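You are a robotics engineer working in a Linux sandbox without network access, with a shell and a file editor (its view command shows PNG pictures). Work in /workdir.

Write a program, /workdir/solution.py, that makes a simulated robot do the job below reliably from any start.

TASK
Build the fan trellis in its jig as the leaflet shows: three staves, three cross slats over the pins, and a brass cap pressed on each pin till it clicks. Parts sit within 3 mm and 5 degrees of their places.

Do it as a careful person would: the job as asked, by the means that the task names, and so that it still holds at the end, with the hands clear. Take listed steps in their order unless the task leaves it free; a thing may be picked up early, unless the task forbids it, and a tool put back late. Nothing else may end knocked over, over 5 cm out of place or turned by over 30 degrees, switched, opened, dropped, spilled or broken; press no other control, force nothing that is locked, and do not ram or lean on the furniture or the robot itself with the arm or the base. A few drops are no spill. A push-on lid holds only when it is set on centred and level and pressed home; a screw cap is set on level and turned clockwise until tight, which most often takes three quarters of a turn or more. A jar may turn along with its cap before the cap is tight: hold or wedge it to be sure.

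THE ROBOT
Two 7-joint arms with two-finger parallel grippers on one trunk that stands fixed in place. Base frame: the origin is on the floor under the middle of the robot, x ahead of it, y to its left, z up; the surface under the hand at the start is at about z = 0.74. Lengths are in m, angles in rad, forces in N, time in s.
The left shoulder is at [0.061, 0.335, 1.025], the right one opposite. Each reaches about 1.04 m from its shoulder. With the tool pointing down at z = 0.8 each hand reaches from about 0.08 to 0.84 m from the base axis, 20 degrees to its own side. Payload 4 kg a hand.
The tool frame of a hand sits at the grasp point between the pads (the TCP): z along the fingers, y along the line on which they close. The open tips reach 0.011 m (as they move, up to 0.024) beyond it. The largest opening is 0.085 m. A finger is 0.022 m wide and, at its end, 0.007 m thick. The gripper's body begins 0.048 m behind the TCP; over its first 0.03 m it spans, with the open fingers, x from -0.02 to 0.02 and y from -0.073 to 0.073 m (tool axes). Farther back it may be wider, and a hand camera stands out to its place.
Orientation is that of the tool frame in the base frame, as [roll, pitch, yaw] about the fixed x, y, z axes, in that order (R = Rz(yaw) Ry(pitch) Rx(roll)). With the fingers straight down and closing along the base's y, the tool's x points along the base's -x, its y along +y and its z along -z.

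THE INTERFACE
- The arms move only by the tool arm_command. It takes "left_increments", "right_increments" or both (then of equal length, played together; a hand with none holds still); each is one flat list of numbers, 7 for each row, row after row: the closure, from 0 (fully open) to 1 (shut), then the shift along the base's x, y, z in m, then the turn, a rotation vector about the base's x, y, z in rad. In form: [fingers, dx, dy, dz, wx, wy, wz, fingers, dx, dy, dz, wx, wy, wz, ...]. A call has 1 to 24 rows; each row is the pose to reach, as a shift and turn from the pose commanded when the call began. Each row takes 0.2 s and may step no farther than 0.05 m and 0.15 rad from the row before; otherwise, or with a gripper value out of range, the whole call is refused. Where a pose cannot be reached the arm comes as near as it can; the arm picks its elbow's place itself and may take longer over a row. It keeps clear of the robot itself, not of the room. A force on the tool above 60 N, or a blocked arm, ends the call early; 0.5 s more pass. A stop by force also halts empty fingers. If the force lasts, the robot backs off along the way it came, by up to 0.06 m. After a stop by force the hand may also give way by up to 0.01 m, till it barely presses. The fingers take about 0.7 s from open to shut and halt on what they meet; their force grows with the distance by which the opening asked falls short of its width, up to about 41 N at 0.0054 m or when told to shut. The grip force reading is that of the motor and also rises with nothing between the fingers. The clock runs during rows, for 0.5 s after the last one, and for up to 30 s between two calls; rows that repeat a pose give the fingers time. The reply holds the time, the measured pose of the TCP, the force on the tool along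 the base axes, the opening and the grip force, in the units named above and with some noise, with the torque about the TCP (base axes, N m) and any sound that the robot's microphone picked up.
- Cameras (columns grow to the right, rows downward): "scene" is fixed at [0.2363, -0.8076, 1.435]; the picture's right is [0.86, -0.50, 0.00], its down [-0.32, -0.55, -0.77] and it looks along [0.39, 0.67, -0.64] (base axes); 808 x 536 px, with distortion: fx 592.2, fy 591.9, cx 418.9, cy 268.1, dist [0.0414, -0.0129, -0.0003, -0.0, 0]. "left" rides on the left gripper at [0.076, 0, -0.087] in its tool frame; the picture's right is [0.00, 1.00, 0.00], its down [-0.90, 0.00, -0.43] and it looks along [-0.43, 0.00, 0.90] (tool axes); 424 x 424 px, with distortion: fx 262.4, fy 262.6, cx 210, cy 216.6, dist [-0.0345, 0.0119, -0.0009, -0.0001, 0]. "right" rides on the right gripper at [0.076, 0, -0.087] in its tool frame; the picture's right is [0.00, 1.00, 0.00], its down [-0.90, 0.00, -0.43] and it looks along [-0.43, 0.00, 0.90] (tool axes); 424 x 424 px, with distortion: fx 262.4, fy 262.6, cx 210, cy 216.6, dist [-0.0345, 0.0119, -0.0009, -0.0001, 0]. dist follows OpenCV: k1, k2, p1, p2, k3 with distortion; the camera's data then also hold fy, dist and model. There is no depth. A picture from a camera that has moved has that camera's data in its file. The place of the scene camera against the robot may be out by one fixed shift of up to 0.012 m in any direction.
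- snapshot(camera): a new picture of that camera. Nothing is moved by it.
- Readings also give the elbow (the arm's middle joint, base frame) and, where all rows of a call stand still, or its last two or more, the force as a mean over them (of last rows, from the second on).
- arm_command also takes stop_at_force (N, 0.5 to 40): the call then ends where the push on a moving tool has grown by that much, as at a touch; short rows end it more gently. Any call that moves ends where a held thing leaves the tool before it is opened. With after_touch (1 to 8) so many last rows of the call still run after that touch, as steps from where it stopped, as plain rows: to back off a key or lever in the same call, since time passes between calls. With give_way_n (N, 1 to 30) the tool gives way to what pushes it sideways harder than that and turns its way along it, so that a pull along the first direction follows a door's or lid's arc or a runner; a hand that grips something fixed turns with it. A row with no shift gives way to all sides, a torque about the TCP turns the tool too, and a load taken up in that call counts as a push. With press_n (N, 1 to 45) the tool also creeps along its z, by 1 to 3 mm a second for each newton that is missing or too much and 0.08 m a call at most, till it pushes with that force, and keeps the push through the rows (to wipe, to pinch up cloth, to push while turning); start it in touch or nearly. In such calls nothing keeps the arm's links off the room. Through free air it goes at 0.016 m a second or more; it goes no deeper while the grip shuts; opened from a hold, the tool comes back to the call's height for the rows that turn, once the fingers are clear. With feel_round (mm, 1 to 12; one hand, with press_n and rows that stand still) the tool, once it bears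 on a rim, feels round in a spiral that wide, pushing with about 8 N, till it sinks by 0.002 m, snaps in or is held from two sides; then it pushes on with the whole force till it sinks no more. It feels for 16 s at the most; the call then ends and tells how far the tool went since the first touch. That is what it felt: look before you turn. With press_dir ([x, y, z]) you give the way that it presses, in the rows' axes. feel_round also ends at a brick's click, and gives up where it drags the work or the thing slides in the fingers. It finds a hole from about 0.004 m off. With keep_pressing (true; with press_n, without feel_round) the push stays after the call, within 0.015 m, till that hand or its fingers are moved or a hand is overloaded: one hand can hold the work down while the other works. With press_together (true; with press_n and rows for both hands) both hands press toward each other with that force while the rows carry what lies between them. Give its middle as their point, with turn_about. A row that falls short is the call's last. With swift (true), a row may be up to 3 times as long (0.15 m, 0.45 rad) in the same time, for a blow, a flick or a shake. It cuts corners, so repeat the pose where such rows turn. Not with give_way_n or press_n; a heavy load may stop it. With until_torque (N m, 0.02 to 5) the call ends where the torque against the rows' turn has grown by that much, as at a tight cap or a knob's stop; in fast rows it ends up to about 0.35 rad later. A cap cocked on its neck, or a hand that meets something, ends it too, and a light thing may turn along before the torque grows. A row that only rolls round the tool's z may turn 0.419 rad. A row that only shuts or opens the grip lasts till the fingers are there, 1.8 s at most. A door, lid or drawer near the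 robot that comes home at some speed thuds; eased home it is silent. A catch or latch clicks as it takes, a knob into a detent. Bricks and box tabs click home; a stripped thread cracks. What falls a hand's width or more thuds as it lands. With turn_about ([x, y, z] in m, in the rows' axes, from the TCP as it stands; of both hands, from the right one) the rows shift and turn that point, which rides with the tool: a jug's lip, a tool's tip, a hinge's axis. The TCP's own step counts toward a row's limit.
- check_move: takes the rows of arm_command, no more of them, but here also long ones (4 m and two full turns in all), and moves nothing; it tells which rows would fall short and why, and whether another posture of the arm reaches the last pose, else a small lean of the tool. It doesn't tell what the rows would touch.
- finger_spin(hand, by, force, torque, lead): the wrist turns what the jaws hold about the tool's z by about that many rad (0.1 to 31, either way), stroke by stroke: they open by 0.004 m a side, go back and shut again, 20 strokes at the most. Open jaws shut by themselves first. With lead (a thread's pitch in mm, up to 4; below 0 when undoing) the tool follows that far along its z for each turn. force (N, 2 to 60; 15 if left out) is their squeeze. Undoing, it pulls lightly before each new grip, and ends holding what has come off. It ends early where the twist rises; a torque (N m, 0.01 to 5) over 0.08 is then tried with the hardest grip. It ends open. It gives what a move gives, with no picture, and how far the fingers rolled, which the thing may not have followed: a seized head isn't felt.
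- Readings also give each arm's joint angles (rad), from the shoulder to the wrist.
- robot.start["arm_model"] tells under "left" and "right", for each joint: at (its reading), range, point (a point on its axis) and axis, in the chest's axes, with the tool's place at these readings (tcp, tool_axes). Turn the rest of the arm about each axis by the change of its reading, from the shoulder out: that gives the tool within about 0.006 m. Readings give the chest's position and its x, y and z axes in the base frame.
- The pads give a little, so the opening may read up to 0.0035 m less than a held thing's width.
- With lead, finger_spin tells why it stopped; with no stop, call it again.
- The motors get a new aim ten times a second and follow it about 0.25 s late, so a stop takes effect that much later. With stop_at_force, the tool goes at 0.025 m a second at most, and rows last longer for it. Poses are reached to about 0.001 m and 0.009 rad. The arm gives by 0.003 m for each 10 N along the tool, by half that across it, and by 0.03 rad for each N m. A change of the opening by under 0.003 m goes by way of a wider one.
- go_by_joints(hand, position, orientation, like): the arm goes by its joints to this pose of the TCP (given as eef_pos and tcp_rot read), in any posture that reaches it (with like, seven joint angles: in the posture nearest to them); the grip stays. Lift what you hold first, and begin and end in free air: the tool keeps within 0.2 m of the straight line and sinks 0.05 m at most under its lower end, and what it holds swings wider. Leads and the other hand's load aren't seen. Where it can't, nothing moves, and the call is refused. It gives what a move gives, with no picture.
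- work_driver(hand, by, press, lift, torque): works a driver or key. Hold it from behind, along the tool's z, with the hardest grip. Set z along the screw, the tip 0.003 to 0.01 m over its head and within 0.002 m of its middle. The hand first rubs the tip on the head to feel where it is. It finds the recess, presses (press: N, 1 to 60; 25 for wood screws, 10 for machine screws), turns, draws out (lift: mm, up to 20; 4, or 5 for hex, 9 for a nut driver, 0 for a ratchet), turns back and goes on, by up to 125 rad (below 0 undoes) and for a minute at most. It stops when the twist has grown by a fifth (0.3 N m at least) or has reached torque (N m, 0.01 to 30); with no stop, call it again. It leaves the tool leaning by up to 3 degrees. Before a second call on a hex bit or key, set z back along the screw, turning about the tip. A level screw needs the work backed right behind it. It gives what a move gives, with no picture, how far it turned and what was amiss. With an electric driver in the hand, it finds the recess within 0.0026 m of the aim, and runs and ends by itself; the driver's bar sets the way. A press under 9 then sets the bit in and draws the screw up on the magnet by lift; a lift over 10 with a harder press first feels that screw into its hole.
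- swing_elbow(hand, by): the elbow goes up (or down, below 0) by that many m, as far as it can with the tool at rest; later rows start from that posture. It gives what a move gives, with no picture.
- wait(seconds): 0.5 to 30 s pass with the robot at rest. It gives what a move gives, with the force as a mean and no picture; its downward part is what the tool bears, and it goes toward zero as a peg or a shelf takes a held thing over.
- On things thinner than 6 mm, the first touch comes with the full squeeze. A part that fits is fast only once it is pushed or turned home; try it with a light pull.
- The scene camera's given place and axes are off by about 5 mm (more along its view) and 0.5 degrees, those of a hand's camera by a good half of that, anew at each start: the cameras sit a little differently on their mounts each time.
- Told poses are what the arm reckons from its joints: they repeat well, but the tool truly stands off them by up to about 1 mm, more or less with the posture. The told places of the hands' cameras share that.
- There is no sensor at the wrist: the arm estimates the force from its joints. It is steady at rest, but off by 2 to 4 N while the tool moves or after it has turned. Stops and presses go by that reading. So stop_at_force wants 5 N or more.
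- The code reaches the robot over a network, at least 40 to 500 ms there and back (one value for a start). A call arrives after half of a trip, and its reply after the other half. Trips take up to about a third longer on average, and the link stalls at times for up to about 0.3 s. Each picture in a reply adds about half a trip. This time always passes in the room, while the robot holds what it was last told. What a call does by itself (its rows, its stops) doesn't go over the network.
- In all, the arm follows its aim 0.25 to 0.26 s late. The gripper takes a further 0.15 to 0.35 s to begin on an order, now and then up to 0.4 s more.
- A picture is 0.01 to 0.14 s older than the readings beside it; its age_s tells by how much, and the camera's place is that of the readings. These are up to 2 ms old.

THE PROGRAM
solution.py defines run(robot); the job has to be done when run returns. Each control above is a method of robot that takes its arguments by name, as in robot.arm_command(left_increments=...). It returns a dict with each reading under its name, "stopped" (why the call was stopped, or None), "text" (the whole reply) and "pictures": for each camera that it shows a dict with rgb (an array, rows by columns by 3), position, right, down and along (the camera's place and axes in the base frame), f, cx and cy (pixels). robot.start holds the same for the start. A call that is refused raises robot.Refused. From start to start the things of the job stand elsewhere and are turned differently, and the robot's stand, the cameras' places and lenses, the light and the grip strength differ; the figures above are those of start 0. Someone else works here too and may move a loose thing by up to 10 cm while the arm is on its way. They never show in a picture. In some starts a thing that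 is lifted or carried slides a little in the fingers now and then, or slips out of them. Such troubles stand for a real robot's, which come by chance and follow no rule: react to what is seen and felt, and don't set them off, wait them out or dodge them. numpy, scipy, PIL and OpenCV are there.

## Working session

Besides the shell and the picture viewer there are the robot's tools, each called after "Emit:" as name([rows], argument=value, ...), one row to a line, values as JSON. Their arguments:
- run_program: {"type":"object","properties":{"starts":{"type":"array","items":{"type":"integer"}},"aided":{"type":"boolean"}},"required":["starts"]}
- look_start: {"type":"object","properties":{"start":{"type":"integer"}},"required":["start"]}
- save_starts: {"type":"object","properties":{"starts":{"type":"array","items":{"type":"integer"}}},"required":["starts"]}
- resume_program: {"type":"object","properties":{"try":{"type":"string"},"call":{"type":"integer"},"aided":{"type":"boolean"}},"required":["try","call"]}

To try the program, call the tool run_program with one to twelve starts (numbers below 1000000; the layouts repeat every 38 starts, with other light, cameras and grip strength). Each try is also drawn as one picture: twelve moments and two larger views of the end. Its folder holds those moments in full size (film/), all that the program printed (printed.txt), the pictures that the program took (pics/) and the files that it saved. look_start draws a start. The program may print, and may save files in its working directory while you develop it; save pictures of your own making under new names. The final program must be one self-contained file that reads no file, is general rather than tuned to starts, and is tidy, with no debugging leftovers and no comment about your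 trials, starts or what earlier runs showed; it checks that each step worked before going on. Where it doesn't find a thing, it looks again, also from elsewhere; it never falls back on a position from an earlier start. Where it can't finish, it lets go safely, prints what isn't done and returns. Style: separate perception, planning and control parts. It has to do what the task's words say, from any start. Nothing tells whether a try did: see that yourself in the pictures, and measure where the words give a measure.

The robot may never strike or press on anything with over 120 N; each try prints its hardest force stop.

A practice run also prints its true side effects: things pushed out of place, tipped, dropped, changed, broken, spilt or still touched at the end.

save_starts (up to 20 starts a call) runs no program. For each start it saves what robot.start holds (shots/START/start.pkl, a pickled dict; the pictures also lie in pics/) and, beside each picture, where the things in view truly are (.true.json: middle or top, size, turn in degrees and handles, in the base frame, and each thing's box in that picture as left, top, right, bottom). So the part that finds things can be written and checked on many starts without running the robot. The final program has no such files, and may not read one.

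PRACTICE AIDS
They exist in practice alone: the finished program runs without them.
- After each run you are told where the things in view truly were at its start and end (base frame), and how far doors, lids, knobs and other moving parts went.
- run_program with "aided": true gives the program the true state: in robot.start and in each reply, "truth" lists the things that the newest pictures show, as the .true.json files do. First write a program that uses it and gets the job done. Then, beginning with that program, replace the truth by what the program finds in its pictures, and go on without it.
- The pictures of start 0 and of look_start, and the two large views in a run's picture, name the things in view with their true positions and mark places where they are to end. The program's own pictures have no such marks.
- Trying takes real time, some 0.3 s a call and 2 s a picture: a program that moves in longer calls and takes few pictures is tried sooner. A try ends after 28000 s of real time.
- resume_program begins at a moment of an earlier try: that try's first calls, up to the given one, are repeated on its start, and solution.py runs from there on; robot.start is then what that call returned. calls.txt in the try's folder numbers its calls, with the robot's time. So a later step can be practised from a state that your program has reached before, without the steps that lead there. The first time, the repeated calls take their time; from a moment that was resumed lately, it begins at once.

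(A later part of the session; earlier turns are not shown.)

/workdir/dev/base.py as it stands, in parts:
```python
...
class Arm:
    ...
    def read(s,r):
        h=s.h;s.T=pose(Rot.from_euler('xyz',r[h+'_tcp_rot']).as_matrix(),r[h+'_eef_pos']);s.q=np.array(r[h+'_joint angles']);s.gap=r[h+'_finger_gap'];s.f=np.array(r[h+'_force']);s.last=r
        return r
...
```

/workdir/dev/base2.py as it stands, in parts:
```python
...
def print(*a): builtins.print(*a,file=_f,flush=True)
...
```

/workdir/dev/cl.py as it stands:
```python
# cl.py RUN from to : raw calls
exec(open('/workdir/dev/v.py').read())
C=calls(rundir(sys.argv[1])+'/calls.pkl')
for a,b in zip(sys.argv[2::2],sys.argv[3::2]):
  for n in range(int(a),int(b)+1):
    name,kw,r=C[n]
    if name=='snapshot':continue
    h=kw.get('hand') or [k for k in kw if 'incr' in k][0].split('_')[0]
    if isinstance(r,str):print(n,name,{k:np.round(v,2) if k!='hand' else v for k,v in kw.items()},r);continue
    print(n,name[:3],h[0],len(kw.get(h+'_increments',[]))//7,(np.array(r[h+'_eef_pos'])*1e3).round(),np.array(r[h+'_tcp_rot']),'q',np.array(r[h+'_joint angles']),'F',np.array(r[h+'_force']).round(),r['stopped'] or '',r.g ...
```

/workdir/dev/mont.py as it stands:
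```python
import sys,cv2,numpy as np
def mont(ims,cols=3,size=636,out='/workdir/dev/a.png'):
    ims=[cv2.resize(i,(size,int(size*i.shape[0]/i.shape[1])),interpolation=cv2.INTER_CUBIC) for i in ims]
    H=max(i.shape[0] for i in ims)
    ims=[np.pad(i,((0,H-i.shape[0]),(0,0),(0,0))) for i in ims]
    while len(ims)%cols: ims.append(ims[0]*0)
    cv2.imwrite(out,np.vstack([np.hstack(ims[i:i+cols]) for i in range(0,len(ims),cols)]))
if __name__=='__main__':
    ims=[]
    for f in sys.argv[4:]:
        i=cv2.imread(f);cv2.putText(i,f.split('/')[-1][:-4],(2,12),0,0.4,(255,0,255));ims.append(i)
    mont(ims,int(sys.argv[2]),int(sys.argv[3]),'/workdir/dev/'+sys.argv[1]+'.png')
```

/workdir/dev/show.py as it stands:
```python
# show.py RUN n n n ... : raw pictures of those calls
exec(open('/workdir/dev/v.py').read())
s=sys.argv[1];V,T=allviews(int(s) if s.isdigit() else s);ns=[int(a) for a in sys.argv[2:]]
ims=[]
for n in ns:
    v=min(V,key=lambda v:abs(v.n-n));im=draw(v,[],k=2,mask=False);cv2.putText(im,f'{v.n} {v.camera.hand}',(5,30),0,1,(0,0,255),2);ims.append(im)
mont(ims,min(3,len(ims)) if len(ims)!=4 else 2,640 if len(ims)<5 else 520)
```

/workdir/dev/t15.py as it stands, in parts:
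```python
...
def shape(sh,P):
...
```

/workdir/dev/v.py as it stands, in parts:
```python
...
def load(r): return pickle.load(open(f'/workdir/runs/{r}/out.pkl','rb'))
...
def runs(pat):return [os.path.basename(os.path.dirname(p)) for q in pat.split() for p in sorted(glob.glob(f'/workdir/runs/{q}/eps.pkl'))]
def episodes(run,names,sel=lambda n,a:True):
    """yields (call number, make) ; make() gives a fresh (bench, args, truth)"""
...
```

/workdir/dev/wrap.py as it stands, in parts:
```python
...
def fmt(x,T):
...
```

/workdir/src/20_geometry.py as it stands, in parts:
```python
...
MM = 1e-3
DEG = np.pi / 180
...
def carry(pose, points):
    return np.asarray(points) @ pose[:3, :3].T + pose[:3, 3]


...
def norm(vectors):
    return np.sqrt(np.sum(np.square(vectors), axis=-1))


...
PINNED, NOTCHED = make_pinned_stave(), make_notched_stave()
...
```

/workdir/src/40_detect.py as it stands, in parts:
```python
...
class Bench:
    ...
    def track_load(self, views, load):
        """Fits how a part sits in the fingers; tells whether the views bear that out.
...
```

Emit:
run_program(starts=[116,154,114,115,117,118,119,120,121,122,123,124], aided=true)

```text
start 116: the program ran to its end; ended at 745 s after 406 calls; force stops 0; side effects: none; picture: runs/018_start116/film.png
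truly, at the start (base frame, m): white trellis jig middle [0.579, 0.111, 0.759], turned 6.0 degrees; pinned stave middle [0.66, 0.265, 0.764], turned 0.0 degrees; pinned stave middle [0.615, 0.469, 0.763], turned -43.0 degrees; notched stave middle [0.66, 0.325, 0.757], turned 0.0 degrees; short cross slat middle [0.703, -0.19, 0.761], turned -90.0 degrees; medium cross slat middle [0.703, -0.245, 0.761], turned -90.0 degrees; long cross slat middle [0.703, -0.3, 0.761], turned -90.0 degrees; brass dome cap middle [0.424, -0.188, 0.747], turned 167.0 degrees; brass dome cap middle [0.522, -0.292, 0.756], turned 180.0 degrees; brass dome cap middle [0.809, -0.391, 0.747], turned -41.0 degrees; brass dome cap middle [0.417, -0.268, 0.747], turned 143.0 degrees; brass dome cap middle [0.555, -0.205, 0.756], turned -100.0 degrees; brass dome cap middle [0.445, -0.136, 0.747], turned -151.0 degrees; trellis kit board middle [0.66, 0.04, 0.748], turned -90.0 degrees
truly, at the end (base frame, m): white trellis jig middle [0.58, 0.111, 0.759], turned 6.0 degrees; pinned stave middle [0.572, 0.167, 0.776], turned 19.0 degrees; pinned stave middle [0.582, 0.055, 0.776], turned -8.0 degrees; notched stave middle [0.582, 0.112, 0.769], turned 5.0 degrees; short cross slat middle [0.538, 0.108, 0.777], turned 5.0 degrees; medium cross slat middle [0.615, 0.115, 0.777], turned 5.0 degrees; long cross slat middle [0.693, 0.122, 0.777], turned 5.0 degrees; brass dome cap middle [0.542, 0.061, 0.789], turned -154.0 degrees; brass dome cap middle [0.622, 0.049, 0.789], turned 138.0 degrees; brass dome cap middle [0.685, 0.207, 0.789], turned -71.0 degrees; brass dome cap middle [0.701, 0.038, 0.789], turned 158.0 degrees; brass dome cap middle [0.61, 0.18, 0.789], turned -64.0 degrees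; brass dome cap middle [0.534, 0.154, 0.789], turned -134.0 degrees; trellis kit board middle [0.66, 0.04, 0.748], turned -90.0 degrees
[406] The trellis is built.

start 154: the program ran to its end; ended at 1217 s after 623 calls; force stops 0; side effects: none; picture: runs/018_start154/film.png
truly, at the start (base frame, m): white trellis jig middle [0.579, 0.111, 0.759], turned 6.0 degrees; pinned stave middle [0.66, 0.265, 0.764], turned 0.0 degrees; pinned stave middle [0.615, 0.469, 0.763], turned -43.0 degrees; notched stave middle [0.66, 0.325, 0.757], turned 0.0 degrees; short cross slat middle [0.703, -0.19, 0.761], turned -90.0 degrees; medium cross slat middle [0.703, -0.245, 0.761], turned -90.0 degrees; long cross slat middle [0.703, -0.3, 0.761], turned -90.0 degrees; brass dome cap middle [0.424, -0.188, 0.747], turned 167.0 degrees; brass dome cap middle [0.522, -0.292, 0.756], turned 180.0 degrees; brass dome cap middle [0.809, -0.391, 0.747], turned -41.0 degrees; brass dome cap middle [0.417, -0.268, 0.747], turned 143.0 degrees; brass dome cap middle [0.555, -0.205, 0.756], turned -100.0 degrees; brass dome cap middle [0.445, -0.136, 0.747], turned -151.0 degrees; trellis kit board middle [0.66, 0.04, 0.748], turned -90.0 degrees
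truly, at the end (base frame, m): white trellis jig middle [0.595, 0.113, 0.759], turned 7.0 degrees; pinned stave middle [0.585, 0.168, 0.776], turned 22.0 degrees; pinned stave middle [0.599, 0.057, 0.776], turned -7.0 degrees; notched stave middle [0.597, 0.113, 0.769], turned 8.0 degrees; short cross slat middle [0.553, 0.108, 0.777], turned 7.0 degrees; medium cross slat middle [0.63, 0.118, 0.777], turned 7.0 degrees; long cross slat middle [0.708, 0.128, 0.777], turned -173.0 degrees; brass dome cap middle [0.56, 0.061, 0.789], turned -150.0 degrees; brass dome cap middle [0.639, 0.052, 0.789], turned 140.0 degrees; brass dome cap middle [0.697, 0.213, 0.789], turned 32.0 degrees; brass dome cap middle [0.719, 0.043, 0.789], turned 160.0 degrees; brass dome cap middle [0.623, 0.183, 0.789], turned -61.0 degrees; brass dome cap middle [0.548, 0.154, 0.789], turned -129.0 degrees; trellis kit board middle [0.66, 0.04, 0.748], turned -90.0 degrees
[99] right pinned stave: the left arm was stopped: stopped in row 14 (left hand): the held thing left the tool; the commanded pose is now the measured one
[218] short slat: the part does not go in
[541] left cap of the long slat: the left arm was stopped: stopped in row 17 (left hand): the held thing left the tool; the commanded pose is now the measured one
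[623] The trellis is built.

start 114: the program ran to its end; ended at 806 s after 435 calls; force stops 0; side effects: none; picture: runs/018_start114/film.png
truly, at the start (base frame, m): white trellis jig middle [0.587, -0.062, 0.759], turned 81.0 degrees; pinned stave middle [0.66, 0.165, 0.764], turned 0.0 degrees; pinned stave middle [0.66, 0.285, 0.764], turned 0.0 degrees; notched stave middle [0.66, 0.225, 0.757], turned 0.0 degrees; short cross slat middle [0.703, -0.29, 0.761], turned -90.0 degrees; medium cross slat middle [0.703, -0.345, 0.761], turned -90.0 degrees; long cross slat middle [0.703, -0.4, 0.761], turned -90.0 degrees; brass dome cap middle [0.769, -0.189, 0.756], turned 23.0 degrees; brass dome cap middle [0.768, -0.434, 0.756], turned -15.0 degrees; brass dome cap middle [0.524, -0.499, 0.747], turned -39.0 degrees; brass dome cap middle [0.434, -0.349, 0.747], turned 129.0 degrees; brass dome cap middle [0.448, -0.454, 0.747], turned 103.0 degrees; brass dome cap middle [0.481, -0.33, 0.747], turned -36.0 degrees; trellis kit board middle [0.66, -0.06, 0.748], turned -90.0 degrees
truly, at the end (base frame, m): white trellis jig middle [0.588, -0.061, 0.759], turned 81.0 degrees; pinned stave middle [0.532, -0.055, 0.776], turned 94.0 degrees; pinned stave middle [0.644, -0.072, 0.776], turned 67.0 degrees; notched stave middle [0.589, -0.058, 0.769], turned 81.0 degrees; short cross slat middle [0.582, -0.101, 0.777], turned -99.0 degrees; medium cross slat middle [0.594, -0.025, 0.777], turned -99.0 degrees; long cross slat middle [0.607, 0.052, 0.777], turned -99.0 degrees; brass dome cap middle [0.529, -0.015, 0.789], turned 35.0 degrees; brass dome cap middle [0.659, -0.035, 0.79], turned 34.0 degrees; brass dome cap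 middle [0.691, 0.039, 0.789], turned -60.0 degrees; brass dome cap middle [0.628, -0.109, 0.789], turned 145.0 degrees; brass dome cap middle [0.523, 0.065, 0.789], turned 165.0 degrees; brass dome cap middle [0.535, -0.094, 0.789], turned -15.0 degrees; trellis kit board middle [0.66, -0.059, 0.748], turned -90.0 degrees
[367] right cap of the long slat: the cap has been moved
[435] The trellis is built.

start 115: the program ran to its end; ended at 683 s after 386 calls; force stops 0; side effects: none; picture: runs/018_start115/film.png
truly, at the start (base frame, m): white trellis jig middle [0.632, 0.058, 0.759], turned -84.0 degrees; pinned stave middle [0.648, 0.455, 0.764], turned -1.0 degrees; pinned stave middle [0.66, 0.385, 0.764], turned 0.0 degrees; notched stave middle [0.66, 0.325, 0.757], turned 0.0 degrees; short cross slat middle [0.703, -0.19, 0.761], turned -90.0 degrees; medium cross slat middle [0.703, -0.245, 0.761], turned -90.0 degrees; long cross slat middle [0.703, -0.3, 0.761], turned -90.0 degrees; brass dome cap middle [0.571, -0.393, 0.747], turned -98.0 degrees; brass dome cap middle [0.345, -0.105, 0.747], turned 43.0 degrees; brass dome cap middle [0.451, -0.151, 0.747], turned -146.0 degrees; brass dome cap middle [0.551, -0.346, 0.756], turned -63.0 degrees; brass dome cap middle [0.749, -0.367, 0.756], turned 110.0 degrees; brass dome cap middle [0.698, -0.151, 0.756], turned 151.0 degrees; trellis kit board middle [0.66, 0.04, 0.748], turned -90.0 degrees
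truly, at the end (base frame, m): white trellis jig middle [0.632, 0.058, 0.759], turned -84.0 degrees; pinned stave middle [0.576, 0.054, 0.776], turned -98.0 degrees; pinned stave middle [0.688, 0.066, 0.776], turned -70.0 degrees; notched stave middle [0.633, 0.056, 0.769], turned -84.0 degrees; short cross slat middle [0.627, 0.099, 0.777], turned -84.0 degrees; medium cross slat middle [0.636, 0.021, 0.777], turned -84.0 degrees; long cross slat middle [0.645, -0.056, 0.777], turned -84.0 degrees; brass dome cap middle [0.559, -0.065, 0.789], turned 21.0 degrees; brass dome cap middle [0.581, 0.094, 0.789], turned 85.0 degrees; brass dome cap middle [0.702, 0.028, 0.789], turned -148.0 degrees; brass dome cap middle [0.57, 0.014, 0.789], turned -32.0 degrees; brass dome cap middle [0.729, -0.047, 0.789], turned 127.0 degrees; brass dome cap middle [0.674, 0.104, 0.789], turned 158.0 degrees; trellis kit board middle [0.66, 0.04, 0.748], turned -90.0 degrees
[386] The trellis is built.

start 117: the program ran to its end; ended at 190 s after 76 calls; force stops 0; side effects: none; picture: runs/018_start117/film.png
truly, at the start (base frame, m): white trellis jig middle [0.485, 0.046, 0.758], turned 145.0 degrees; pinned stave middle [0.66, 0.265, 0.764], turned 0.0 degrees; pinned stave middle [0.569, 0.365, 0.764], turned 3.0 degrees; notched stave middle [0.66, 0.325, 0.757], turned 0.0 degrees; short cross slat middle [0.703, -0.19, 0.761], turned -90.0 degrees; medium cross slat middle [0.703, -0.245, 0.761], turned -90.0 degrees; long cross slat middle [0.703, -0.3, 0.761], turned -90.0 degrees; brass dome cap middle [0.516, -0.342, 0.756], turned 116.0 degrees; brass dome cap middle [0.788, -0.127, 0.756], turned 26.0 degrees; brass dome cap middle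 [0.508, -0.419, 0.747], turned 173.0 degrees; brass dome cap middle [0.73, -0.418, 0.747], turned 179.0 degrees; brass dome cap middle [0.615, -0.344, 0.756], turned 38.0 degrees; brass dome cap middle [0.631, -0.379, 0.756], turned -174.0 degrees; trellis kit board middle [0.66, 0.04, 0.748], turned -90.0 degrees
truly, at the end (base frame, m): white trellis jig middle [0.485, 0.046, 0.758], turned 145.0 degrees; pinned stave middle [0.66, 0.265, 0.764], turned 0.0 degrees; pinned stave middle [0.569, 0.365, 0.764], turned 3.0 degrees; notched stave middle [0.637, 0.409, 0.757], turned 0.0 degrees; short cross slat middle [0.703, -0.19, 0.761], turned -90.0 degrees; medium cross slat middle [0.703, -0.245, 0.761], turned -90.0 degrees; long cross slat middle [0.703, -0.3, 0.761], turned -90.0 degrees; brass dome cap middle [0.516, -0.342, 0.756], turned 116.0 degrees; brass dome cap middle [0.508, -0.419, 0.747], turned 173.0 degrees; brass dome cap middle [0.73, -0.418, 0.747], turned 179.0 degrees; brass dome cap middle [0.615, -0.344, 0.756], turned 38.0 degrees; brass dome cap middle [0.631, -0.379, 0.756], turned -174.0 degrees; trellis kit board middle [0.66, 0.04, 0.748], turned -90.0 degrees
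[53] notched stave: something lies on the spot
[55] notched stave: something lies on the spot
[57] notched stave: something lies on the spot
[59] notched stave: something lies on the spot
[61] notched stave: something lies on the spot
[63] notched stave: something lies on the spot
[65] notched stave: something lies on the spot
[67] notched stave: something lies on the spot
[69] notched stave: something lies on the spot
[71] notched stave: something lies on the spot
[76] Not done: notched stave, left pinned stave, right pinned stave, short slat, medium slat, long slat, left cap of the short slat, left cap of the medium slat, left cap of the long slat, right cap of the short slat, right cap of the medium slat, right cap of the long slat

start 118: the program ran to its end; ended at 859 s after 432 calls; force stops 0; side effects: none; picture: runs/018_start118/film.png
truly, at the start (base frame, m): white trellis jig middle [0.59, 0.03, 0.759], turned -34.0 degrees; pinned stave middle [0.616, 0.424, 0.764], turned 4.0 degrees; pinned stave middle [0.66, 0.385, 0.764], turned 0.0 degrees; notched stave middle [0.66, 0.325, 0.757], turned 0.0 degrees; short cross slat middle [0.703, -0.19, 0.761], turned -90.0 degrees; medium cross slat middle [0.703, -0.245, 0.761], turned -90.0 degrees; long cross slat middle [0.703, -0.3, 0.761], turned -90.0 degrees; brass dome cap middle [0.46, -0.324, 0.747], turned 97.0 degrees; brass dome cap middle [0.543, -0.342, 0.756], turned 173.0 degrees; brass dome cap middle [0.532, -0.194, 0.756], turned 144.0 degrees; brass dome cap middle [0.522, -0.408, 0.747], turned 134.0 degrees; brass dome cap middle [0.737, -0.369, 0.756], turned -99.0 degrees; brass dome cap middle [0.33, -0.113, 0.747], turned -13.0 degrees; trellis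 kit board middle [0.66, 0.04, 0.748], turned -90.0 degrees
truly, at the end (base frame, m): white trellis jig middle [0.59, 0.03, 0.759], turned -34.0 degrees; pinned stave middle [0.556, -0.015, 0.776], turned -48.0 degrees; pinned stave middle [0.619, 0.078, 0.776], turned -20.0 degrees; notched stave middle [0.592, 0.029, 0.769], turned -34.0 degrees; short cross slat middle [0.556, 0.053, 0.777], turned -34.0 degrees; medium cross slat middle [0.62, 0.01, 0.777], turned -34.0 degrees; long cross slat middle [0.684, -0.034, 0.777], turned -34.0 degrees; brass dome cap middle [0.53, 0.015, 0.789], turned -174.0 degrees; brass dome cap middle [0.583, -0.045, 0.789], turned -174.0 degrees; brass dome cap middle [0.582, 0.092, 0.789], turned 125.0 degrees; brass dome cap middle [0.636, -0.104, 0.789], turned -33.0 degrees; brass dome cap middle [0.732, 0.037, 0.789], turned -69.0 degrees; brass dome cap middle [0.657, 0.064, 0.789], turned 15.0 degrees; trellis kit board middle [0.66, 0.04, 0.748], turned -90.0 degrees
[432] The trellis is built.

start 119: the program ran to its end; ended at 813 s after 420 calls; force stops 0; side effects: none; picture: runs/018_start119/film.png
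truly, at the start (base frame, m): white trellis jig middle [0.581, 0.029, 0.759], turned -170.0 degrees; pinned stave middle [0.616, 0.239, 0.764], turned 12.0 degrees; pinned stave middle [0.66, 0.385, 0.764], turned 0.0 degrees; notched stave middle [0.66, 0.325, 0.757], turned 0.0 degrees; short cross slat middle [0.703, -0.19, 0.761], turned -90.0 degrees; medium cross slat middle [0.703, -0.245, 0.761], turned -90.0 degrees; long cross slat middle [0.703, -0.3, 0.761], turned -90.0 degrees; brass dome cap middle [0.634, -0.154, 0.756], turned 81.0 degrees; brass dome cap middle [0.483, -0.153, 0.747], turned -97.0 degrees; brass dome cap middle [0.575, -0.177, 0.756], turned 26.0 degrees; brass dome cap middle [0.328, -0.102, 0.747], turned -1.0 degrees; brass dome cap middle [0.775, -0.339, 0.756], turned 80.0 degrees; brass dome cap middle [0.649, -0.359, 0.756], turned 140.0 degrees; trellis kit board middle [0.66, 0.04, 0.748], turned -90.0 degrees
truly, at the end (base frame, m): white trellis jig middle [0.581, 0.029, 0.759], turned -170.0 degrees; pinned stave middle [0.573, 0.085, 0.776], turned 176.0 degrees; pinned stave middle [0.593, -0.026, 0.776], turned -156.0 degrees; notched stave middle [0.579, 0.029, 0.769], turned -170.0 degrees; short cross slat middle [0.622, 0.036, 0.777], turned 10.0 degrees; medium cross slat middle [0.545, 0.023, 0.777], turned -170.0 degrees; long cross slat middle [0.468, 0.01, 0.777], turned 10.0 degrees; brass dome cap middle [0.629, -0.01, 0.789], turned 109.0 degrees; brass dome cap middle [0.556, -0.042, 0.789], turned 118.0 degrees; brass dome cap middle [0.483, -0.074, 0.789], turned 62.0 degrees; brass dome cap middle [0.613, 0.082, 0.789], turned 48.0 degrees; brass dome cap middle [0.453, 0.093, 0.789], turned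 124.0 degrees; brass dome cap middle [0.533, 0.088, 0.789], turned -173.0 degrees; trellis kit board middle [0.66, 0.04, 0.748], turned -90.0 degrees
[420] The trellis is built.

start 120: the program ran to its end; ended at 935 s after 493 calls; force stops 0; side effects: none; picture: runs/018_start120/film.png
truly, at the start (base frame, m): white trellis jig middle [0.601, -0.009, 0.759], turned 116.0 degrees; pinned stave middle [0.71, 0.215, 0.764], turned 0.0 degrees; pinned stave middle [0.71, 0.335, 0.764], turned 0.0 degrees; notched stave middle [0.71, 0.275, 0.757], turned 0.0 degrees; short cross slat middle [0.752, -0.24, 0.761], turned -90.0 degrees; medium cross slat middle [0.752, -0.295, 0.761], turned -90.0 degrees; long cross slat middle [0.752, -0.35, 0.761], turned -90.0 degrees; brass dome cap middle [0.599, -0.389, 0.756], turned 125.0 degrees; brass dome cap middle [0.563, -0.448, 0.747], turned 131.0 degrees; brass dome cap middle [0.688, -0.418, 0.756], turned -4.0 degrees; brass dome cap middle [0.477, -0.256, 0.747], turned 15.0 degrees; brass dome cap middle [0.542, -0.343, 0.747], turned -136.0 degrees; brass dome cap middle [0.841, -0.179, 0.756], turned 121.0 degrees; trellis kit board middle [0.71, -0.01, 0.748], turned -90.0 degrees
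truly, at the end (base frame, m): white trellis jig middle [0.601, -0.008, 0.759], turned 116.0 degrees; pinned stave middle [0.552, -0.035, 0.776], turned 130.0 degrees; pinned stave middle [0.653, 0.014, 0.776], turned 102.0 degrees; notched stave middle [0.6, -0.007, 0.769], turned 116.0 degrees; short cross slat middle [0.619, -0.045, 0.777], turned -64.0 degrees; medium cross slat middle [0.585, 0.024, 0.777], turned -64.0 degrees; long cross slat middle [0.551, 0.094, 0.777], turned -64.0 degrees; brass dome cap middle [0.475, 0.057, 0.789], turned 169.0 degrees; brass dome cap middle [0.627, 0.132, 0.789], turned -101.0 degrees; brass dome cap middle [0.644, 0.053, 0.789], turned 62.0 degrees; brass dome cap middle [0.577, -0.066, 0.789], turned 29.0 degrees; brass dome cap middle [0.526, -0.004, 0.789], turned -134.0 degrees; brass dome cap middle [0.661, -0.025, 0.789], turned 151.0 degrees; trellis kit board middle [0.71, -0.01, 0.748], turned -90.0 degrees
[77] left pinned stave: the left arm was stopped: stopped in row 7 (left hand): the held thing left the tool; the commanded pose is now the measured one
[276] left cap of the medium slat: the right arm was stopped: stopped in row 16 (right hand): the held thing left the tool; the commanded pose is now the measured one
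[493] The trellis is built.

start 121: the program ran to its end; ended at 881 s after 426 calls; force stops 0; side effects: none; picture: runs/018_start121/film.png
truly, at the start (base frame, m): white trellis jig middle [0.537, 0.098, 0.759], turned -4.0 degrees; pinned stave middle [0.761, 0.093, 0.764], turned -90.0 degrees; pinned stave middle [0.632, 0.464, 0.764], turned -21.0 degrees; notched stave middle [0.649, 0.345, 0.757], turned -13.0 degrees; short cross slat middle [0.703, -0.19, 0.761], turned -90.0 degrees; medium cross slat middle [0.703, -0.245, 0.761], turned -90.0 degrees; long cross slat middle [0.703, -0.3, 0.761], turned -90.0 degrees; brass dome cap middle [0.461, -0.158, 0.747], turned -90.0 degrees; brass dome cap middle [0.562, -0.169, 0.756], turned -52.0 degrees; brass dome cap middle [0.519, -0.32, 0.756], turned -69.0 degrees; brass dome cap middle [0.673, -0.397, 0.747], turned -10.0 degrees; brass dome cap middle [0.478, -0.304, 0.747], turned -83.0 degrees; brass dome cap middle [0.615, -0.42, 0.747], turned 52.0 degrees; trellis kit board middle [0.66, 0.04, 0.748], turned -90.0 degrees
truly, at the end (base frame, m): white trellis jig middle [0.537, 0.098, 0.759], turned -4.0 degrees; pinned stave middle [0.539, 0.154, 0.776], turned 10.0 degrees; pinned stave middle [0.53, 0.042, 0.776], turned -18.0 degrees; notched stave middle [0.539, 0.098, 0.769], turned -4.0 degrees; short cross slat middle [0.496, 0.101, 0.777], turned -5.0 degrees; medium cross slat middle [0.573, 0.096, 0.777], turned -4.0 degrees; long cross slat middle [0.651, 0.09, 0.777], turned 176.0 degrees; brass dome cap middle [0.499, 0.147, 0.789], turned -101.0 degrees; brass dome cap middle [0.578, 0.161, 0.789], turned -40.0 degrees; brass dome cap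 middle [0.568, 0.03, 0.789], turned -43.0 degrees; brass dome cap middle [0.644, 0.005, 0.789], turned 134.0 degrees; brass dome cap middle [0.492, 0.054, 0.789], turned -13.0 degrees; brass dome cap middle [0.657, 0.175, 0.789], turned 62.0 degrees; trellis kit board middle [0.66, 0.04, 0.748], turned -90.0 degrees
[426] The trellis is built.

start 122: the program ran to its end; ended at 800 s after 391 calls; force stops 0; side effects: none; picture: runs/018_start122/film.png
truly, at the start (base frame, m): white trellis jig middle [0.525, -0.034, 0.759], turned -1.0 degrees; pinned stave middle [0.549, 0.463, 0.755], turned 9.0 degrees; pinned stave middle [0.66, 0.335, 0.764], turned 0.0 degrees; notched stave middle [0.66, 0.275, 0.757], turned 0.0 degrees; short cross slat middle [0.703, -0.24, 0.761], turned -90.0 degrees; medium cross slat middle [0.703, -0.295, 0.761], turned -90.0 degrees; long cross slat middle [0.703, -0.35, 0.761], turned -90.0 degrees; brass dome cap middle [0.652, -0.499, 0.747], turned 176.0 degrees; brass dome cap middle [0.789, -0.075, 0.756], turned 161.0 degrees; brass dome cap middle [0.773, -0.384, 0.756], turned -49.0 degrees; brass dome cap middle [0.596, -0.243, 0.756], turned 40.0 degrees; brass dome cap middle [0.544, -0.317, 0.756], turned -141.0 degrees; brass dome cap middle [0.615, -0.493, 0.747], turned 13.0 degrees; trellis kit board middle [0.66, -0.01, 0.748], turned -90.0 degrees
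truly, at the end (base frame, m): white trellis jig middle [0.525, -0.033, 0.759], turned -1.0 degrees; pinned stave middle [0.521, -0.089, 0.776], turned -15.0 degrees; pinned stave middle [0.523, 0.023, 0.776], turned 13.0 degrees; notched stave middle [0.527, -0.033, 0.769], turned -1.0 degrees; short cross slat middle [0.484, -0.032, 0.777], turned -1.0 degrees; medium cross slat middle [0.561, -0.033, 0.777], turned -1.0 degrees; long cross slat middle [0.639, -0.034, 0.777], turned -1.0 degrees; brass dome cap middle [0.637, -0.119, 0.789], turned -131.0 degrees; brass dome cap middle [0.562, 0.033, 0.788], turned 167.0 degrees; brass dome cap middle [0.64, 0.051, 0.789], turned -3.0 degrees; brass dome cap middle [0.485, 0.014, 0.789], turned 51.0 degrees; brass dome cap middle [0.483, -0.079, 0.789], turned -109.0 degrees; brass dome cap middle [0.56, -0.099, 0.789], turned 52.0 degrees; trellis kit board middle [0.66, -0.01, 0.748], turned -90.0 degrees
[391] The trellis is built.

start 123: the program ran to its end; ended at 871 s after 465 calls; force stops 0; side effects: none; picture: runs/018_start123/film.png
truly, at the start (base frame, m): white trellis jig middle [0.625, 0.04, 0.759], turned -90.0 degrees; pinned stave middle [0.634, 0.264, 0.764], turned 10.0 degrees; pinned stave middle [0.65, 0.455, 0.764], turned -10.0 degrees; notched stave middle [0.66, 0.325, 0.757], turned 0.0 degrees; short cross slat middle [0.703, -0.19, 0.761], turned -90.0 degrees; medium cross slat middle [0.703, -0.245, 0.761], turned -90.0 degrees; long cross slat middle [0.703, -0.3, 0.761], turned -90.0 degrees; brass dome cap middle [0.64, -0.351, 0.756], turned 3.0 degrees; brass dome cap middle [0.527, -0.3, 0.756], turned 19.0 degrees; brass dome cap middle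 [0.451, -0.27, 0.747], turned 97.0 degrees; brass dome cap middle [0.801, -0.156, 0.756], turned 40.0 degrees; brass dome cap middle [0.572, -0.233, 0.756], turned -96.0 degrees; brass dome cap middle [0.483, -0.21, 0.747], turned 107.0 degrees; trellis kit board middle [0.66, 0.04, 0.748], turned -90.0 degrees
truly, at the end (base frame, m): white trellis jig middle [0.625, 0.04, 0.759], turned -90.0 degrees; pinned stave middle [0.681, 0.043, 0.776], turned -76.0 degrees; pinned stave middle [0.569, 0.042, 0.776], turned -104.0 degrees; notched stave middle [0.625, 0.038, 0.769], turned -90.0 degrees; short cross slat middle [0.626, 0.082, 0.777], turned -89.0 degrees; medium cross slat middle [0.625, 0.004, 0.777], turned 90.0 degrees; long cross slat middle [0.625, -0.074, 0.777], turned -90.0 degrees; brass dome cap middle [0.54, -0.074, 0.789], turned 52.0 degrees; brass dome cap middle [0.559, 0.004, 0.789], turned 51.0 degrees; brass dome cap middle [0.578, 0.081, 0.789], turned 99.0 degrees; brass dome cap middle [0.672, 0.082, 0.789], turned 66.0 degrees; brass dome cap middle [0.691, 0.005, 0.789], turned -108.0 degrees; brass dome cap middle [0.71, -0.073, 0.789], turned 38.0 degrees; trellis kit board middle [0.66, 0.04, 0.748], turned -90.0 degrees
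[52] notched stave: the left arm was stopped: stopped in row 8 (left hand): the held thing left the tool; the commanded pose is now the measured one
[465] The trellis is built.

start 124: the program ran to its end; ended at 700 s after 399 calls; force stops 0; side effects: none; picture: runs/018_start124/film.png
truly, at the start (base frame, m): white trellis jig middle [0.675, 0.09, 0.759], turned -90.0 degrees; pinned stave middle [0.71, 0.315, 0.764], turned 0.0 degrees; pinned stave middle [0.71, 0.435, 0.764], turned 0.0 degrees; notched stave middle [0.71, 0.375, 0.757], turned 0.0 degrees; short cross slat middle [0.753, -0.14, 0.761], turned -90.0 degrees; medium cross slat middle [0.753, -0.195, 0.761], turned -90.0 degrees; long cross slat middle [0.753, -0.25, 0.761], turned -90.0 degrees; brass dome cap middle [0.499, -0.093, 0.747], turned 175.0 degrees; brass dome cap middle [0.842, 0.084, 0.756], turned -94.0 degrees; brass dome cap middle [0.809, -0.106, 0.756], turned -41.0 degrees; brass dome cap middle [0.524, 0.08, 0.747], turned 90.0 degrees; brass dome cap middle [0.762, -0.284, 0.756], turned 134.0 degrees; brass dome cap middle [0.686, -0.36, 0.747], turned 115.0 degrees
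truly, at the end (base frame, m): white trellis jig middle [0.676, 0.09, 0.759], turned -90.0 degrees; pinned stave middle [0.732, 0.092, 0.776], turned -76.0 degrees; pinned stave middle [0.619, 0.092, 0.776], turned -104.0 degrees; notched stave middle [0.675, 0.087, 0.769], turned -90.0 degrees; short cross slat middle [0.676, 0.13, 0.777], turned -90.0 degrees; medium cross slat middle [0.676, 0.053, 0.777], turned -90.0 degrees; long cross slat middle [0.676, -0.025, 0.777], turned -90.0 degrees; brass dome cap middle [0.609, 0.053, 0.789], turned -179.0 degrees; brass dome cap middle [0.722, 0.131, 0.789], turned -56.0 degrees; brass dome cap middle [0.741, 0.053, 0.789], turned -66.0 degrees; brass dome cap middle [0.628, 0.131, 0.789], turned 85.0 degrees; brass dome cap middle [0.761, -0.025, 0.789], turned 145.0 degrees; brass dome cap middle [0.59, -0.025, 0.789], turned 138.0 degrees; trellis kit board middle [0.71, 0.09, 0.748], turned -90.0 degrees
[399] The trellis is built.
```

```bash
cd /workdir; cat /tmp/t27_var.txt | cut -c1-120; dev/lg 018_start117 30 60 260 | grep -v 'slat?'; python dev/cl.py 018_start117 48 58 71 76; dev/lg 018_start154 170 225 150| grep -v 'slat?'
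```

```text
013_39:41 bra e8 t0; bra e9 t0
013_39:74 bra e8 t0
013_46:471 bra e109 t0 [0.407, -0.062, 0.78]
013_46:511 bra e109 t0 [0.407, -0.062, 0.78]
013_47:228 bra e11 t90
013_47:374 bra e8 t90
013_47:418 bra e11 t90
013_47:680 bra e8 t0
013_57:541 bra e153 t0 [0.404, 0.01, 0.747]
014_59:435 bra e9 t180
014_61:128 bra e7 t0
014_61:204 bra e8 t0
014_61:288 bra e8 t0
014_62:41 bra e135 t0 [0.425, -0.15, 0.747]
014_75:193 sho e999 t0 [0.753, -0.14, 0.761]
011_10:267 bra e176 t0 [0.505, -0.095, 0.747]
011_24:293 not e10 t90
011_24:524 not(kind) e14 t90
011_26:886 pin(kind) e10 t90
011_9:810 bra e13 t90
234 surveys 214 clean; time 11.968752505432846
done
[34 61s] track 0.94 0.94 0.94 1.14e+03 <jig e[-0.4 0.4 -0.1] t2/2>
[34 61s] track 0.95 0.95 0.95 995 <jig e[0.6 0.1 -0.1] t3/2>
[34 61s] track 0.92 0.92 0.92 844 <jig e[0.5 0.1 -0.1] t2/2>
[34 61s] calibrated right 0.0725 [-1.3 -3.0 2.0 0.2 -0.1 0.2]
[42 78s] track 0.88 0.88 0.88 943 <jig e[-0.4 0.1 0.4] t3/2>
[42 78s] track 0.97 0.97 0.97 1.03e+03 <jig e[-0.3 0.2 0.4] t3/2>
[42 78s] track 0.91 0.91 0.91 990 <jig e[-0.0 -0.2 0.2] t2/2>
[42 78s] calibrated left 0.20 [-3.3 0.2 -1.1 -0.0 -0.1 -0.1]
[42 78s] stave? 0.95 0.93 275 <notched e[0.5 0.2 0.9] t0/0>
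[42 78s] stave? 0.94 0.95 414 <pinned e[0.7 0.2 0.9] t0/0>
[42 78s] stave? 0.90 0.88 378 <pinned e[0.3 0.2 0.1] t1/0>
[42 78s] stave? 0.30 0.21 -242 <pinned NONE [570.0 340.0 771.0]>
[42 78s] stave? 0.29 0.62 21.6 <notched NONE [458.2 359.6 752.4]>
[42 78s] stave? 0.29 0.56 6.92 <notched NONE [680.6 371.0 755.1]>
[42 78s] stave? 0.29 0.55 -39.6 <notched NONE [764.7 325.6 757.1]>
[42 78s] stave? 0.29 0.54 137 <pinned NONE [820.6 265.2 764.5]>
[42 78s] stave? 0.28 0.43 -64.5 <notched NONE [549.9 265.4 754.8]>
[42 78s] survey <board e[0.7 0.6 0.9] t0/0> <jig e[-0.3 -0.0 -0.1] t2/2> <short e[0.4 0.7 -0.0] t0/0> <medium e[0.3 0.5 -0.4] t0/0> <long e[0.4 0.5 -0.2] t0/0> <pinned e[0.7 0.2 0.9] t0/0> <pinned e[0.3 0.2 0.1] t1/0> <notched e[0.5 0.2 0.9] t0/0> <cap e[0.1 0
[46 110s] accept notched stave 0.91 0.93 778 <notched e[0.0 0.1 0.6] t0/0>
[46 110s] plan inf None
[46 110s] plan 2.11 left 0 0 0.028 [0.0 0.0 19.6]
[48 120s] accept notched stave 0.86 0.75 626 <notched e[-0.2 0.1 0.4] t0/0>
[50 123s] down [-0.5 -0.2 -0.1]
[51 125s] grip 14.1 [-0.5 -0.2 -0.1]
[53 131s] set down [0.3 -0.4 11.0]
[53 131s] SAY notched stave: something lies on the spot
[55 137s] set down [0.6 -0.2 10.9]
[55 137s] SAY notched stave: something lies on the spot
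[57 143s] set down [0.1 -0.2 10.9]
[57 143s] SAY notched stave: something lies on the spot
[59 149s] set down [0.6 0.5 10.8]
[59 149s] SAY notched stave: something lies on the spot
49 arm l 1 [660. 324. 812.] [3.14 0.   0.  ] q [-0.02  0.91 -0.06  1.2   0.05  1.03 -0.04] F [-9. -2.  1.]   
50 arm l 8 [659. 325. 775.] [-3.14  0.    0.  ] q [-0.02  0.96 -0.05  1.23  0.06  0.95 -0.05] F [-10.  -4.   1.]   
51 arm l 1 [659. 325. 775.] [-3.14  0.    0.  ] q [-0.02  0.96 -0.05  1.23  0.06  0.95 -0.05] F [-10.  -4.   1.]   
52 arm l 18 [636. 144. 795.] [-3.14  0.   -0.52] q [ 0.24  0.95 -0.16  1.19  0.16  1.01  0.11] F [-8. -4.  1.]   
53 arm l 7 [637. 144. 786.] [-3.14 -0.   -0.52] q [ 0.24  0.96 -0.15  1.2   0.16  0.99  0.11] F [-10.  -2.  17.]   
54 arm l 17 [637. 312. 794.] [-3.14  0.   -0.01] q [ 0.01  0.89 -0.04  1.33  0.04  0.93 -0.05] F [-8. -4.  2.]   
55 arm l 7 [637. 312. 786.] [-3.14 -0.   -0.01] q [ 0.01  0.9  -0.04  1.33  0.04  0.91 -0.05] F [-13.  -5.  18.]   
56 arm l 14 [636. 409. 794.] [-3.14  0.   -0.01] q [-0.16  0.89 -0.04  1.31  0.04  0.94  0.11] F [-9. -4.  4.]   
57 arm l 7 [637. 408. 786.] [-3.14 -0.   -0.01] q [-0.16  0.91 -0.04  1.31  0.04  0.92  0.11] F [-14.  -6.  20.]   
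58 arm l 14 [636. 505. 785.] [-3.14  0.   -0.01] q [-0.32  0.95 -0.04  1.22  0.04  0.98  0.27] F [-9. -5. -1.]   
71 arm l 7 [493. 505. 776.] [-3.14 -0.   -0.01] q [-0.43  0.73 -0.07  1.78  0.07  0.63  0.33] F [-12.  -4.  20.]   
72 arm l 17 [636. 408. 795.] [-3.14  0.   -0.01] q [-0.16  0.89 -0.05  1.31  0.05  0.94  0.11] F [-9. -4.  0.]   
73 arm l 7 [637. 408. 785.] [-3.14 -0.   -0.01] q [-0.16  0.91 -0.05  1.31  0.05  0.92  0.11] F [-13.  -4.  16.]   
74 arm l 10 [637. 409. 783.] [-3.14 -0.01 -0.01] q [-0.16  0.91 -0.05  1.32  0.05  0.91  0.11] F [ 1. -1.  1.] stopped in row 3 (left hand): the force on the tool changed by as much as was asked; the commanded pose now lies on the row's line, as far along as the tool got  
75 arm l 1 [637. 409. 783.] [-3.14  0.   -0.01] q [-0.16  0.91 -0.05  1.31  0.05  0.92  0.1 ] F [2. 1. 0.]   
76 arm l 5 [637. 409. 821.] [-3.14  0.   -0.01] q [-0.16  0.86 -0.05  1.29  0.05  1.    0.11] F [ 1. -0. -0.]   
[174 350s] track 0.86 0.83 0.93 587 <jig e[-0.4 0.2 0.5] t0/0>
[174 350s] accept pinned stave 0.84 0.86 734 <pinned e[-0.4 0.1 1.7] t0/0>
[174 350s] sits [-0.0 0.2 0.8] [-0.2 0.1 -0.0]
[174 350s] BUILT right pinned stave
[178 356s] accept short slat 0.95 0.94 343 <short e[-0.8 0.3 1.3] t1/0>
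[178 356s] plan 2.95 right 1.54 18 0.032 [-16.6 -0.0 16.7]
[180 360s] accept short slat 0.95 0.94 347 <short e[-0.8 0.3 1.1] t1/0>
[182 364s] down [-0.0 0.0 -0.1]
[183 365s] grip 17.9 [-0.1 -0.3 1.0]
[186 371s] track 0.92 0.92 0.94 573 <jig e[-0.0 -0.4 0.5] t0/0>
[188 373s] track 0.69 0.82 0.89 644 <jig e[-1.5 -0.4 0.4] t0/0>
[188 373s] load 0.57 458 [-1.2 0.5 -5.8 0.2 1.5 -1.0] <short NONE [537.5 105.9 820.2]>
[192 380s] lowered [1.1 1.3 23.0]
[193 383s] WIGGLED [1.7 1.9 22.9]
[194 387s] WIGGLED [2.3 1.9 22.8]
[195 389s] SHORT [-2.8 2.7 0.6 -0.4 0.2 -0.7]
[197 390s] track 0.93 0.93 0.96 481 <jig e[-0.4 -1.0 0.2] t0/0>
[199 392s] track 0.90 0.87 0.89 669 <jig e[-0.5 -1.1 0.4] t0/0>
[199 392s] load 0.63 457 [0.3 -0.2 0.4 -0.1 -1.4 0.4] <short e[0.4 -1.2 12.9] t0/11>
[205 401s] lowered [0.2 0.7 7.4]
[206 405s] WIGGLED [0.4 0.8 7.4]
[207 408s] WIGGLED [0.5 0.8 7.4]
[209 411s] track 0.92 0.92 0.95 545 <jig e[-0.4 -0.9 0.7] t0/0>
[211 413s] track 0.89 0.86 0.89 699 <jig e[-0.4 -1.0 0.6] t0/0>
[211 413s] load 0.75 451 [-0.4 -0.4 3.4 -0.1 -0.6 0.4] <short e[-0.1 -0.7 3.9] t1/1>
[216 421s] lowered [0.4 0.6 3.7]
[217 424s] WIGGLED [0.6 0.6 3.6]
[218 428s] WIGGLED [1.1 0.4 3.4]
[218 428s] SAY short slat: the part does not go in
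[220 435s] set down [0.1 0.2 2.7]
```

View /workdir/runs/018_start117/film.png

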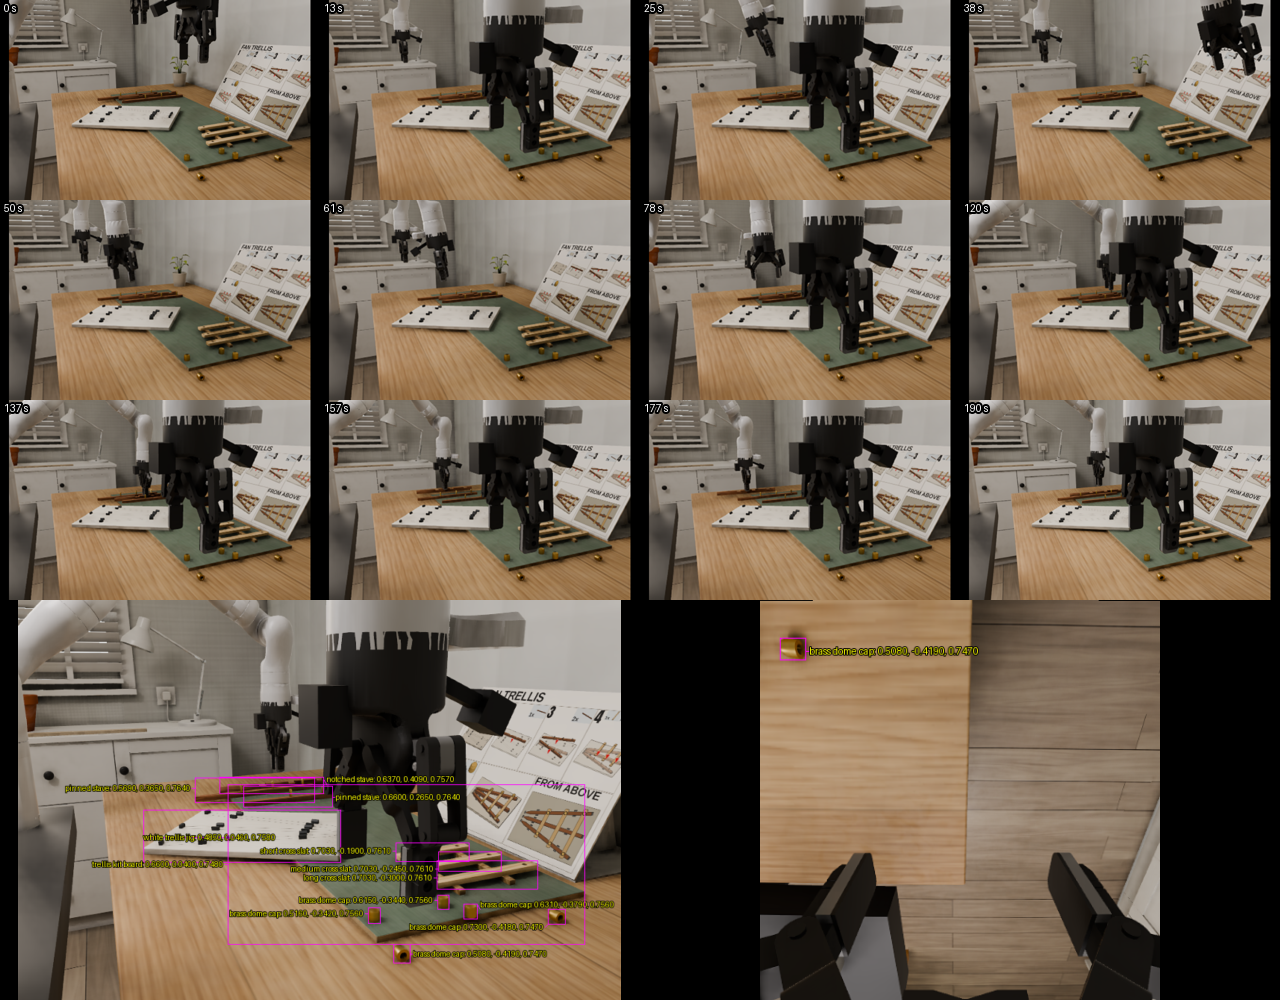

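```bash
cd /workdir; cat > dev/t34.py <<'E'
# replay track_load: true slide in tool frame, and the error after the fit
exec(open('/workdir/dev/v.py').read())
from multiprocessing import Pool
def one(r):
    global trace
    out=[]
    for n,make in episodes(r,'track_load'):
        B,(V,load),T=make();last=[];k=load.shape.name.split()[0];m=[0,0,{PINNED:.009,NOTCHED:.0025}.get(load.shape,0)]
        def err(v):
            c=[t for t in v.truth if k in t['name']]
            if not c:return np.zeros(3),0
            p=carry(v.told@load.local,m);t=min(c,key=lambda t:norm(p-t['centre']));return (t['centre']-p)@v.told[:3,:3]/MM,t['tilt']
        e0=[err(v) for v in V]
        def trace(*a):last[:]=a
        ok=B.track_load(V,load);e,t=err(V[-1]);tl=np.arccos(np.clip((V[-1].told@load.local)[2,2],-1,1))/DEG
        out.append((r[:3]+r[9:].rjust(4),n,k,e0[0],e0[1],'=>',ok,last[1],e,tl))
    return out
if __name__=='__main__':
    R=sum(Pool(2).map(one,runs(sys.argv[1]),1),[]);print(len(R))
    for x in R:
        if not x[6] or norm(x[4][0])>4 or norm(x[8])>3 or abs(x[9]-x[4][1])>3:print(fmt(x,[]))
    for k in ('cap','short','medium','long','pinned','notched'):
        Q=[x for x in R if x[2]==k];print(k,len(Q),np.percentile([x[7] for x in Q],(0,3,10,50)),np.percentile([norm(x[8]) for x in Q],(50,90,97)))
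E
timeout 570 python dev/t34.py '009_* 010_* 011_* 013_* 014_* 018_*'; python dev/show.py 018_start154 186 188 197 199
```

```text
617
010  20 58 notched [0.1 0.3 -0.1] 0 [-0.2 -0.7 0.6] 0 => True 0.77 [1.2 -1.0 -3.6] 1.22
010   3 268 long [2.2 0.5 -10.0] 3 [2.5 0.6 -10.6] 3 => True 0.54 [0.9 0.8 -6.6] 7.50
010   3 280 long [12.7 0.9 -11.1] 5 [12.7 0.2 -11.0] 5 => True 0.72 [12.2 0.1 -5.2] 8.19
010   3 343 long [1.8 0.5 -9.7] 3 [2.9 0.6 -10.1] 3 => True 0.53 [1.5 0.5 -6.7] 7.88
010   3 355 long [12.1 1.0 -10.5] 5 [11.5 0.3 -10.5] 5 => True 0.71 [11.2 0.3 -5.0] 7.41
010   3 408 long [-0.7 0.7 4.5] 4 [-0.5 0.1 5.1] 4 => True 0.74 [0.7 0.0 1.5] 2.25
010   3 419 long [0.5 0.2 -2.1] 7 [0.3 0.4 -1.8] 7 => True 0.78 [3.1 0.4 -0.2] 5.11
010   3 431 long [6.0 0.7 -9.3] 5 [6.3 0.8 -9.8] 5 => True 0.60 [4.4 0.9 -6.6] 2.07
010   4 237 short [-2.9 0.4 9.5] 13 [-3.1 0.1 8.3] 11 => True 0.66 [0.3 0.1 -0.3] 9.25
010   5 104 pinned [0.3 -0.2 6.7] 2 [0.2 -0.1 6.9] 2 => True 0.79 [0.1 -0.1 0.2] 0.57
011  14 55 notched [-0.8 -0.0 4.1] 0 [-1.2 0.5 4.3] 0 => True 0.75 [0.2 0.6 -2.2] 0.95
011   8 558 pinned [0.9 0.5 5.1] 1 [0.2 0.5 5.3] 0 => True 0.82 [1.2 0.6 0.7] 1.29
011   8 600 short [-1.4 0.4 10.0] 13 [-1.8 -0.1 10.1] 13 => True 0.68 [-3.2 -0.0 3.5] 14.3
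013  39 115 pinned [-0.5 0.2 0.0] 0 [-0.6 -0.1 0.2] 0 => True 0.69 [1.0 -0.1 -2.9] 0.62
013  46 757 cap [-0.5 -0.1 -4.9] 0 [-0.1 0.8 -4.8] 0 => True 0.82 [5.3 0.7 -4.2] 0.13
013  52 80 pinned [-3.1 0.1 8.9] 4 [-2.9 0.1 9.2] 4 => True 0.75 [-0.7 0.2 1.3] 4.99
013  57 599 cap [0.5 -1.3 3.9] 1 [0.2 -1.1 4.0] 0 => True 0.78 [-1.1 -0.9 3.8] 0.23
014  59 504 cap [-2.5 -1.2 4.2] 1 [-2.4 -1.7 5.3] 1 => True 0.85 [-2.6 -1.7 2.4] 0.44
014  61 54 notched [0.4 0.5 -0.0] 0 [0.3 -0.3 0.8] 0 => True 0.69 [2.1 -0.3 -3.6] 1.01
014  71 227 medium [-1.0 -1.3 0.4] 0 [-0.9 -0.8 1.2] 0 => True 0.74 [-0.5 -0.8 2.9] 0.57
014  78 117 pinned [-0.9 -0.5 5.6] 2 [-1.6 0.1 5.7] 2 => True 0.85 [-0.6 -0.0 0.1] 2.32
018 154 163 pinned [0.7 -0.2 7.5] 0 [1.2 -0.0 7.6] 1 => True 0.86 [0.9 -0.0 0.9] 1.49
018 154 188 short [-3.5 -0.2 13.1] 20 [-3.5 -0.2 13.1] 19 => True 0.57 [-2.6 -1.0 18.3] 1.71
018 154 199 short [-2.9 -0.9 11.6] 11 [-2.6 -0.4 12.5] 11 => True 0.63 [-2.8 -0.1 12.6] 0.49
018 154 211 short [-1.3 -0.6 7.3] 0 [-1.0 -0.4 7.1] 1 => True 0.75 [-0.5 0.2 3.9] 0.68
cap 276 [0.55 0.62 0.67 0.79] [1.01 1.7  2.18]
short 58 [0.57 0.61 0.64 0.73] [1.23 2.4  7.11]
medium 54 [0.56 0.63 0.66 0.75] [1.08 2.18 2.88]
long 63 [0.53 0.58 0.65 0.75] [1.51 2.61 8.59]
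pinned 111 [0.62 0.69 0.72 0.79] [0.99 1.89 2.49]
notched 55 [0.69 0.74 0.78 0.84] [0.96 1.67 2.96]
```

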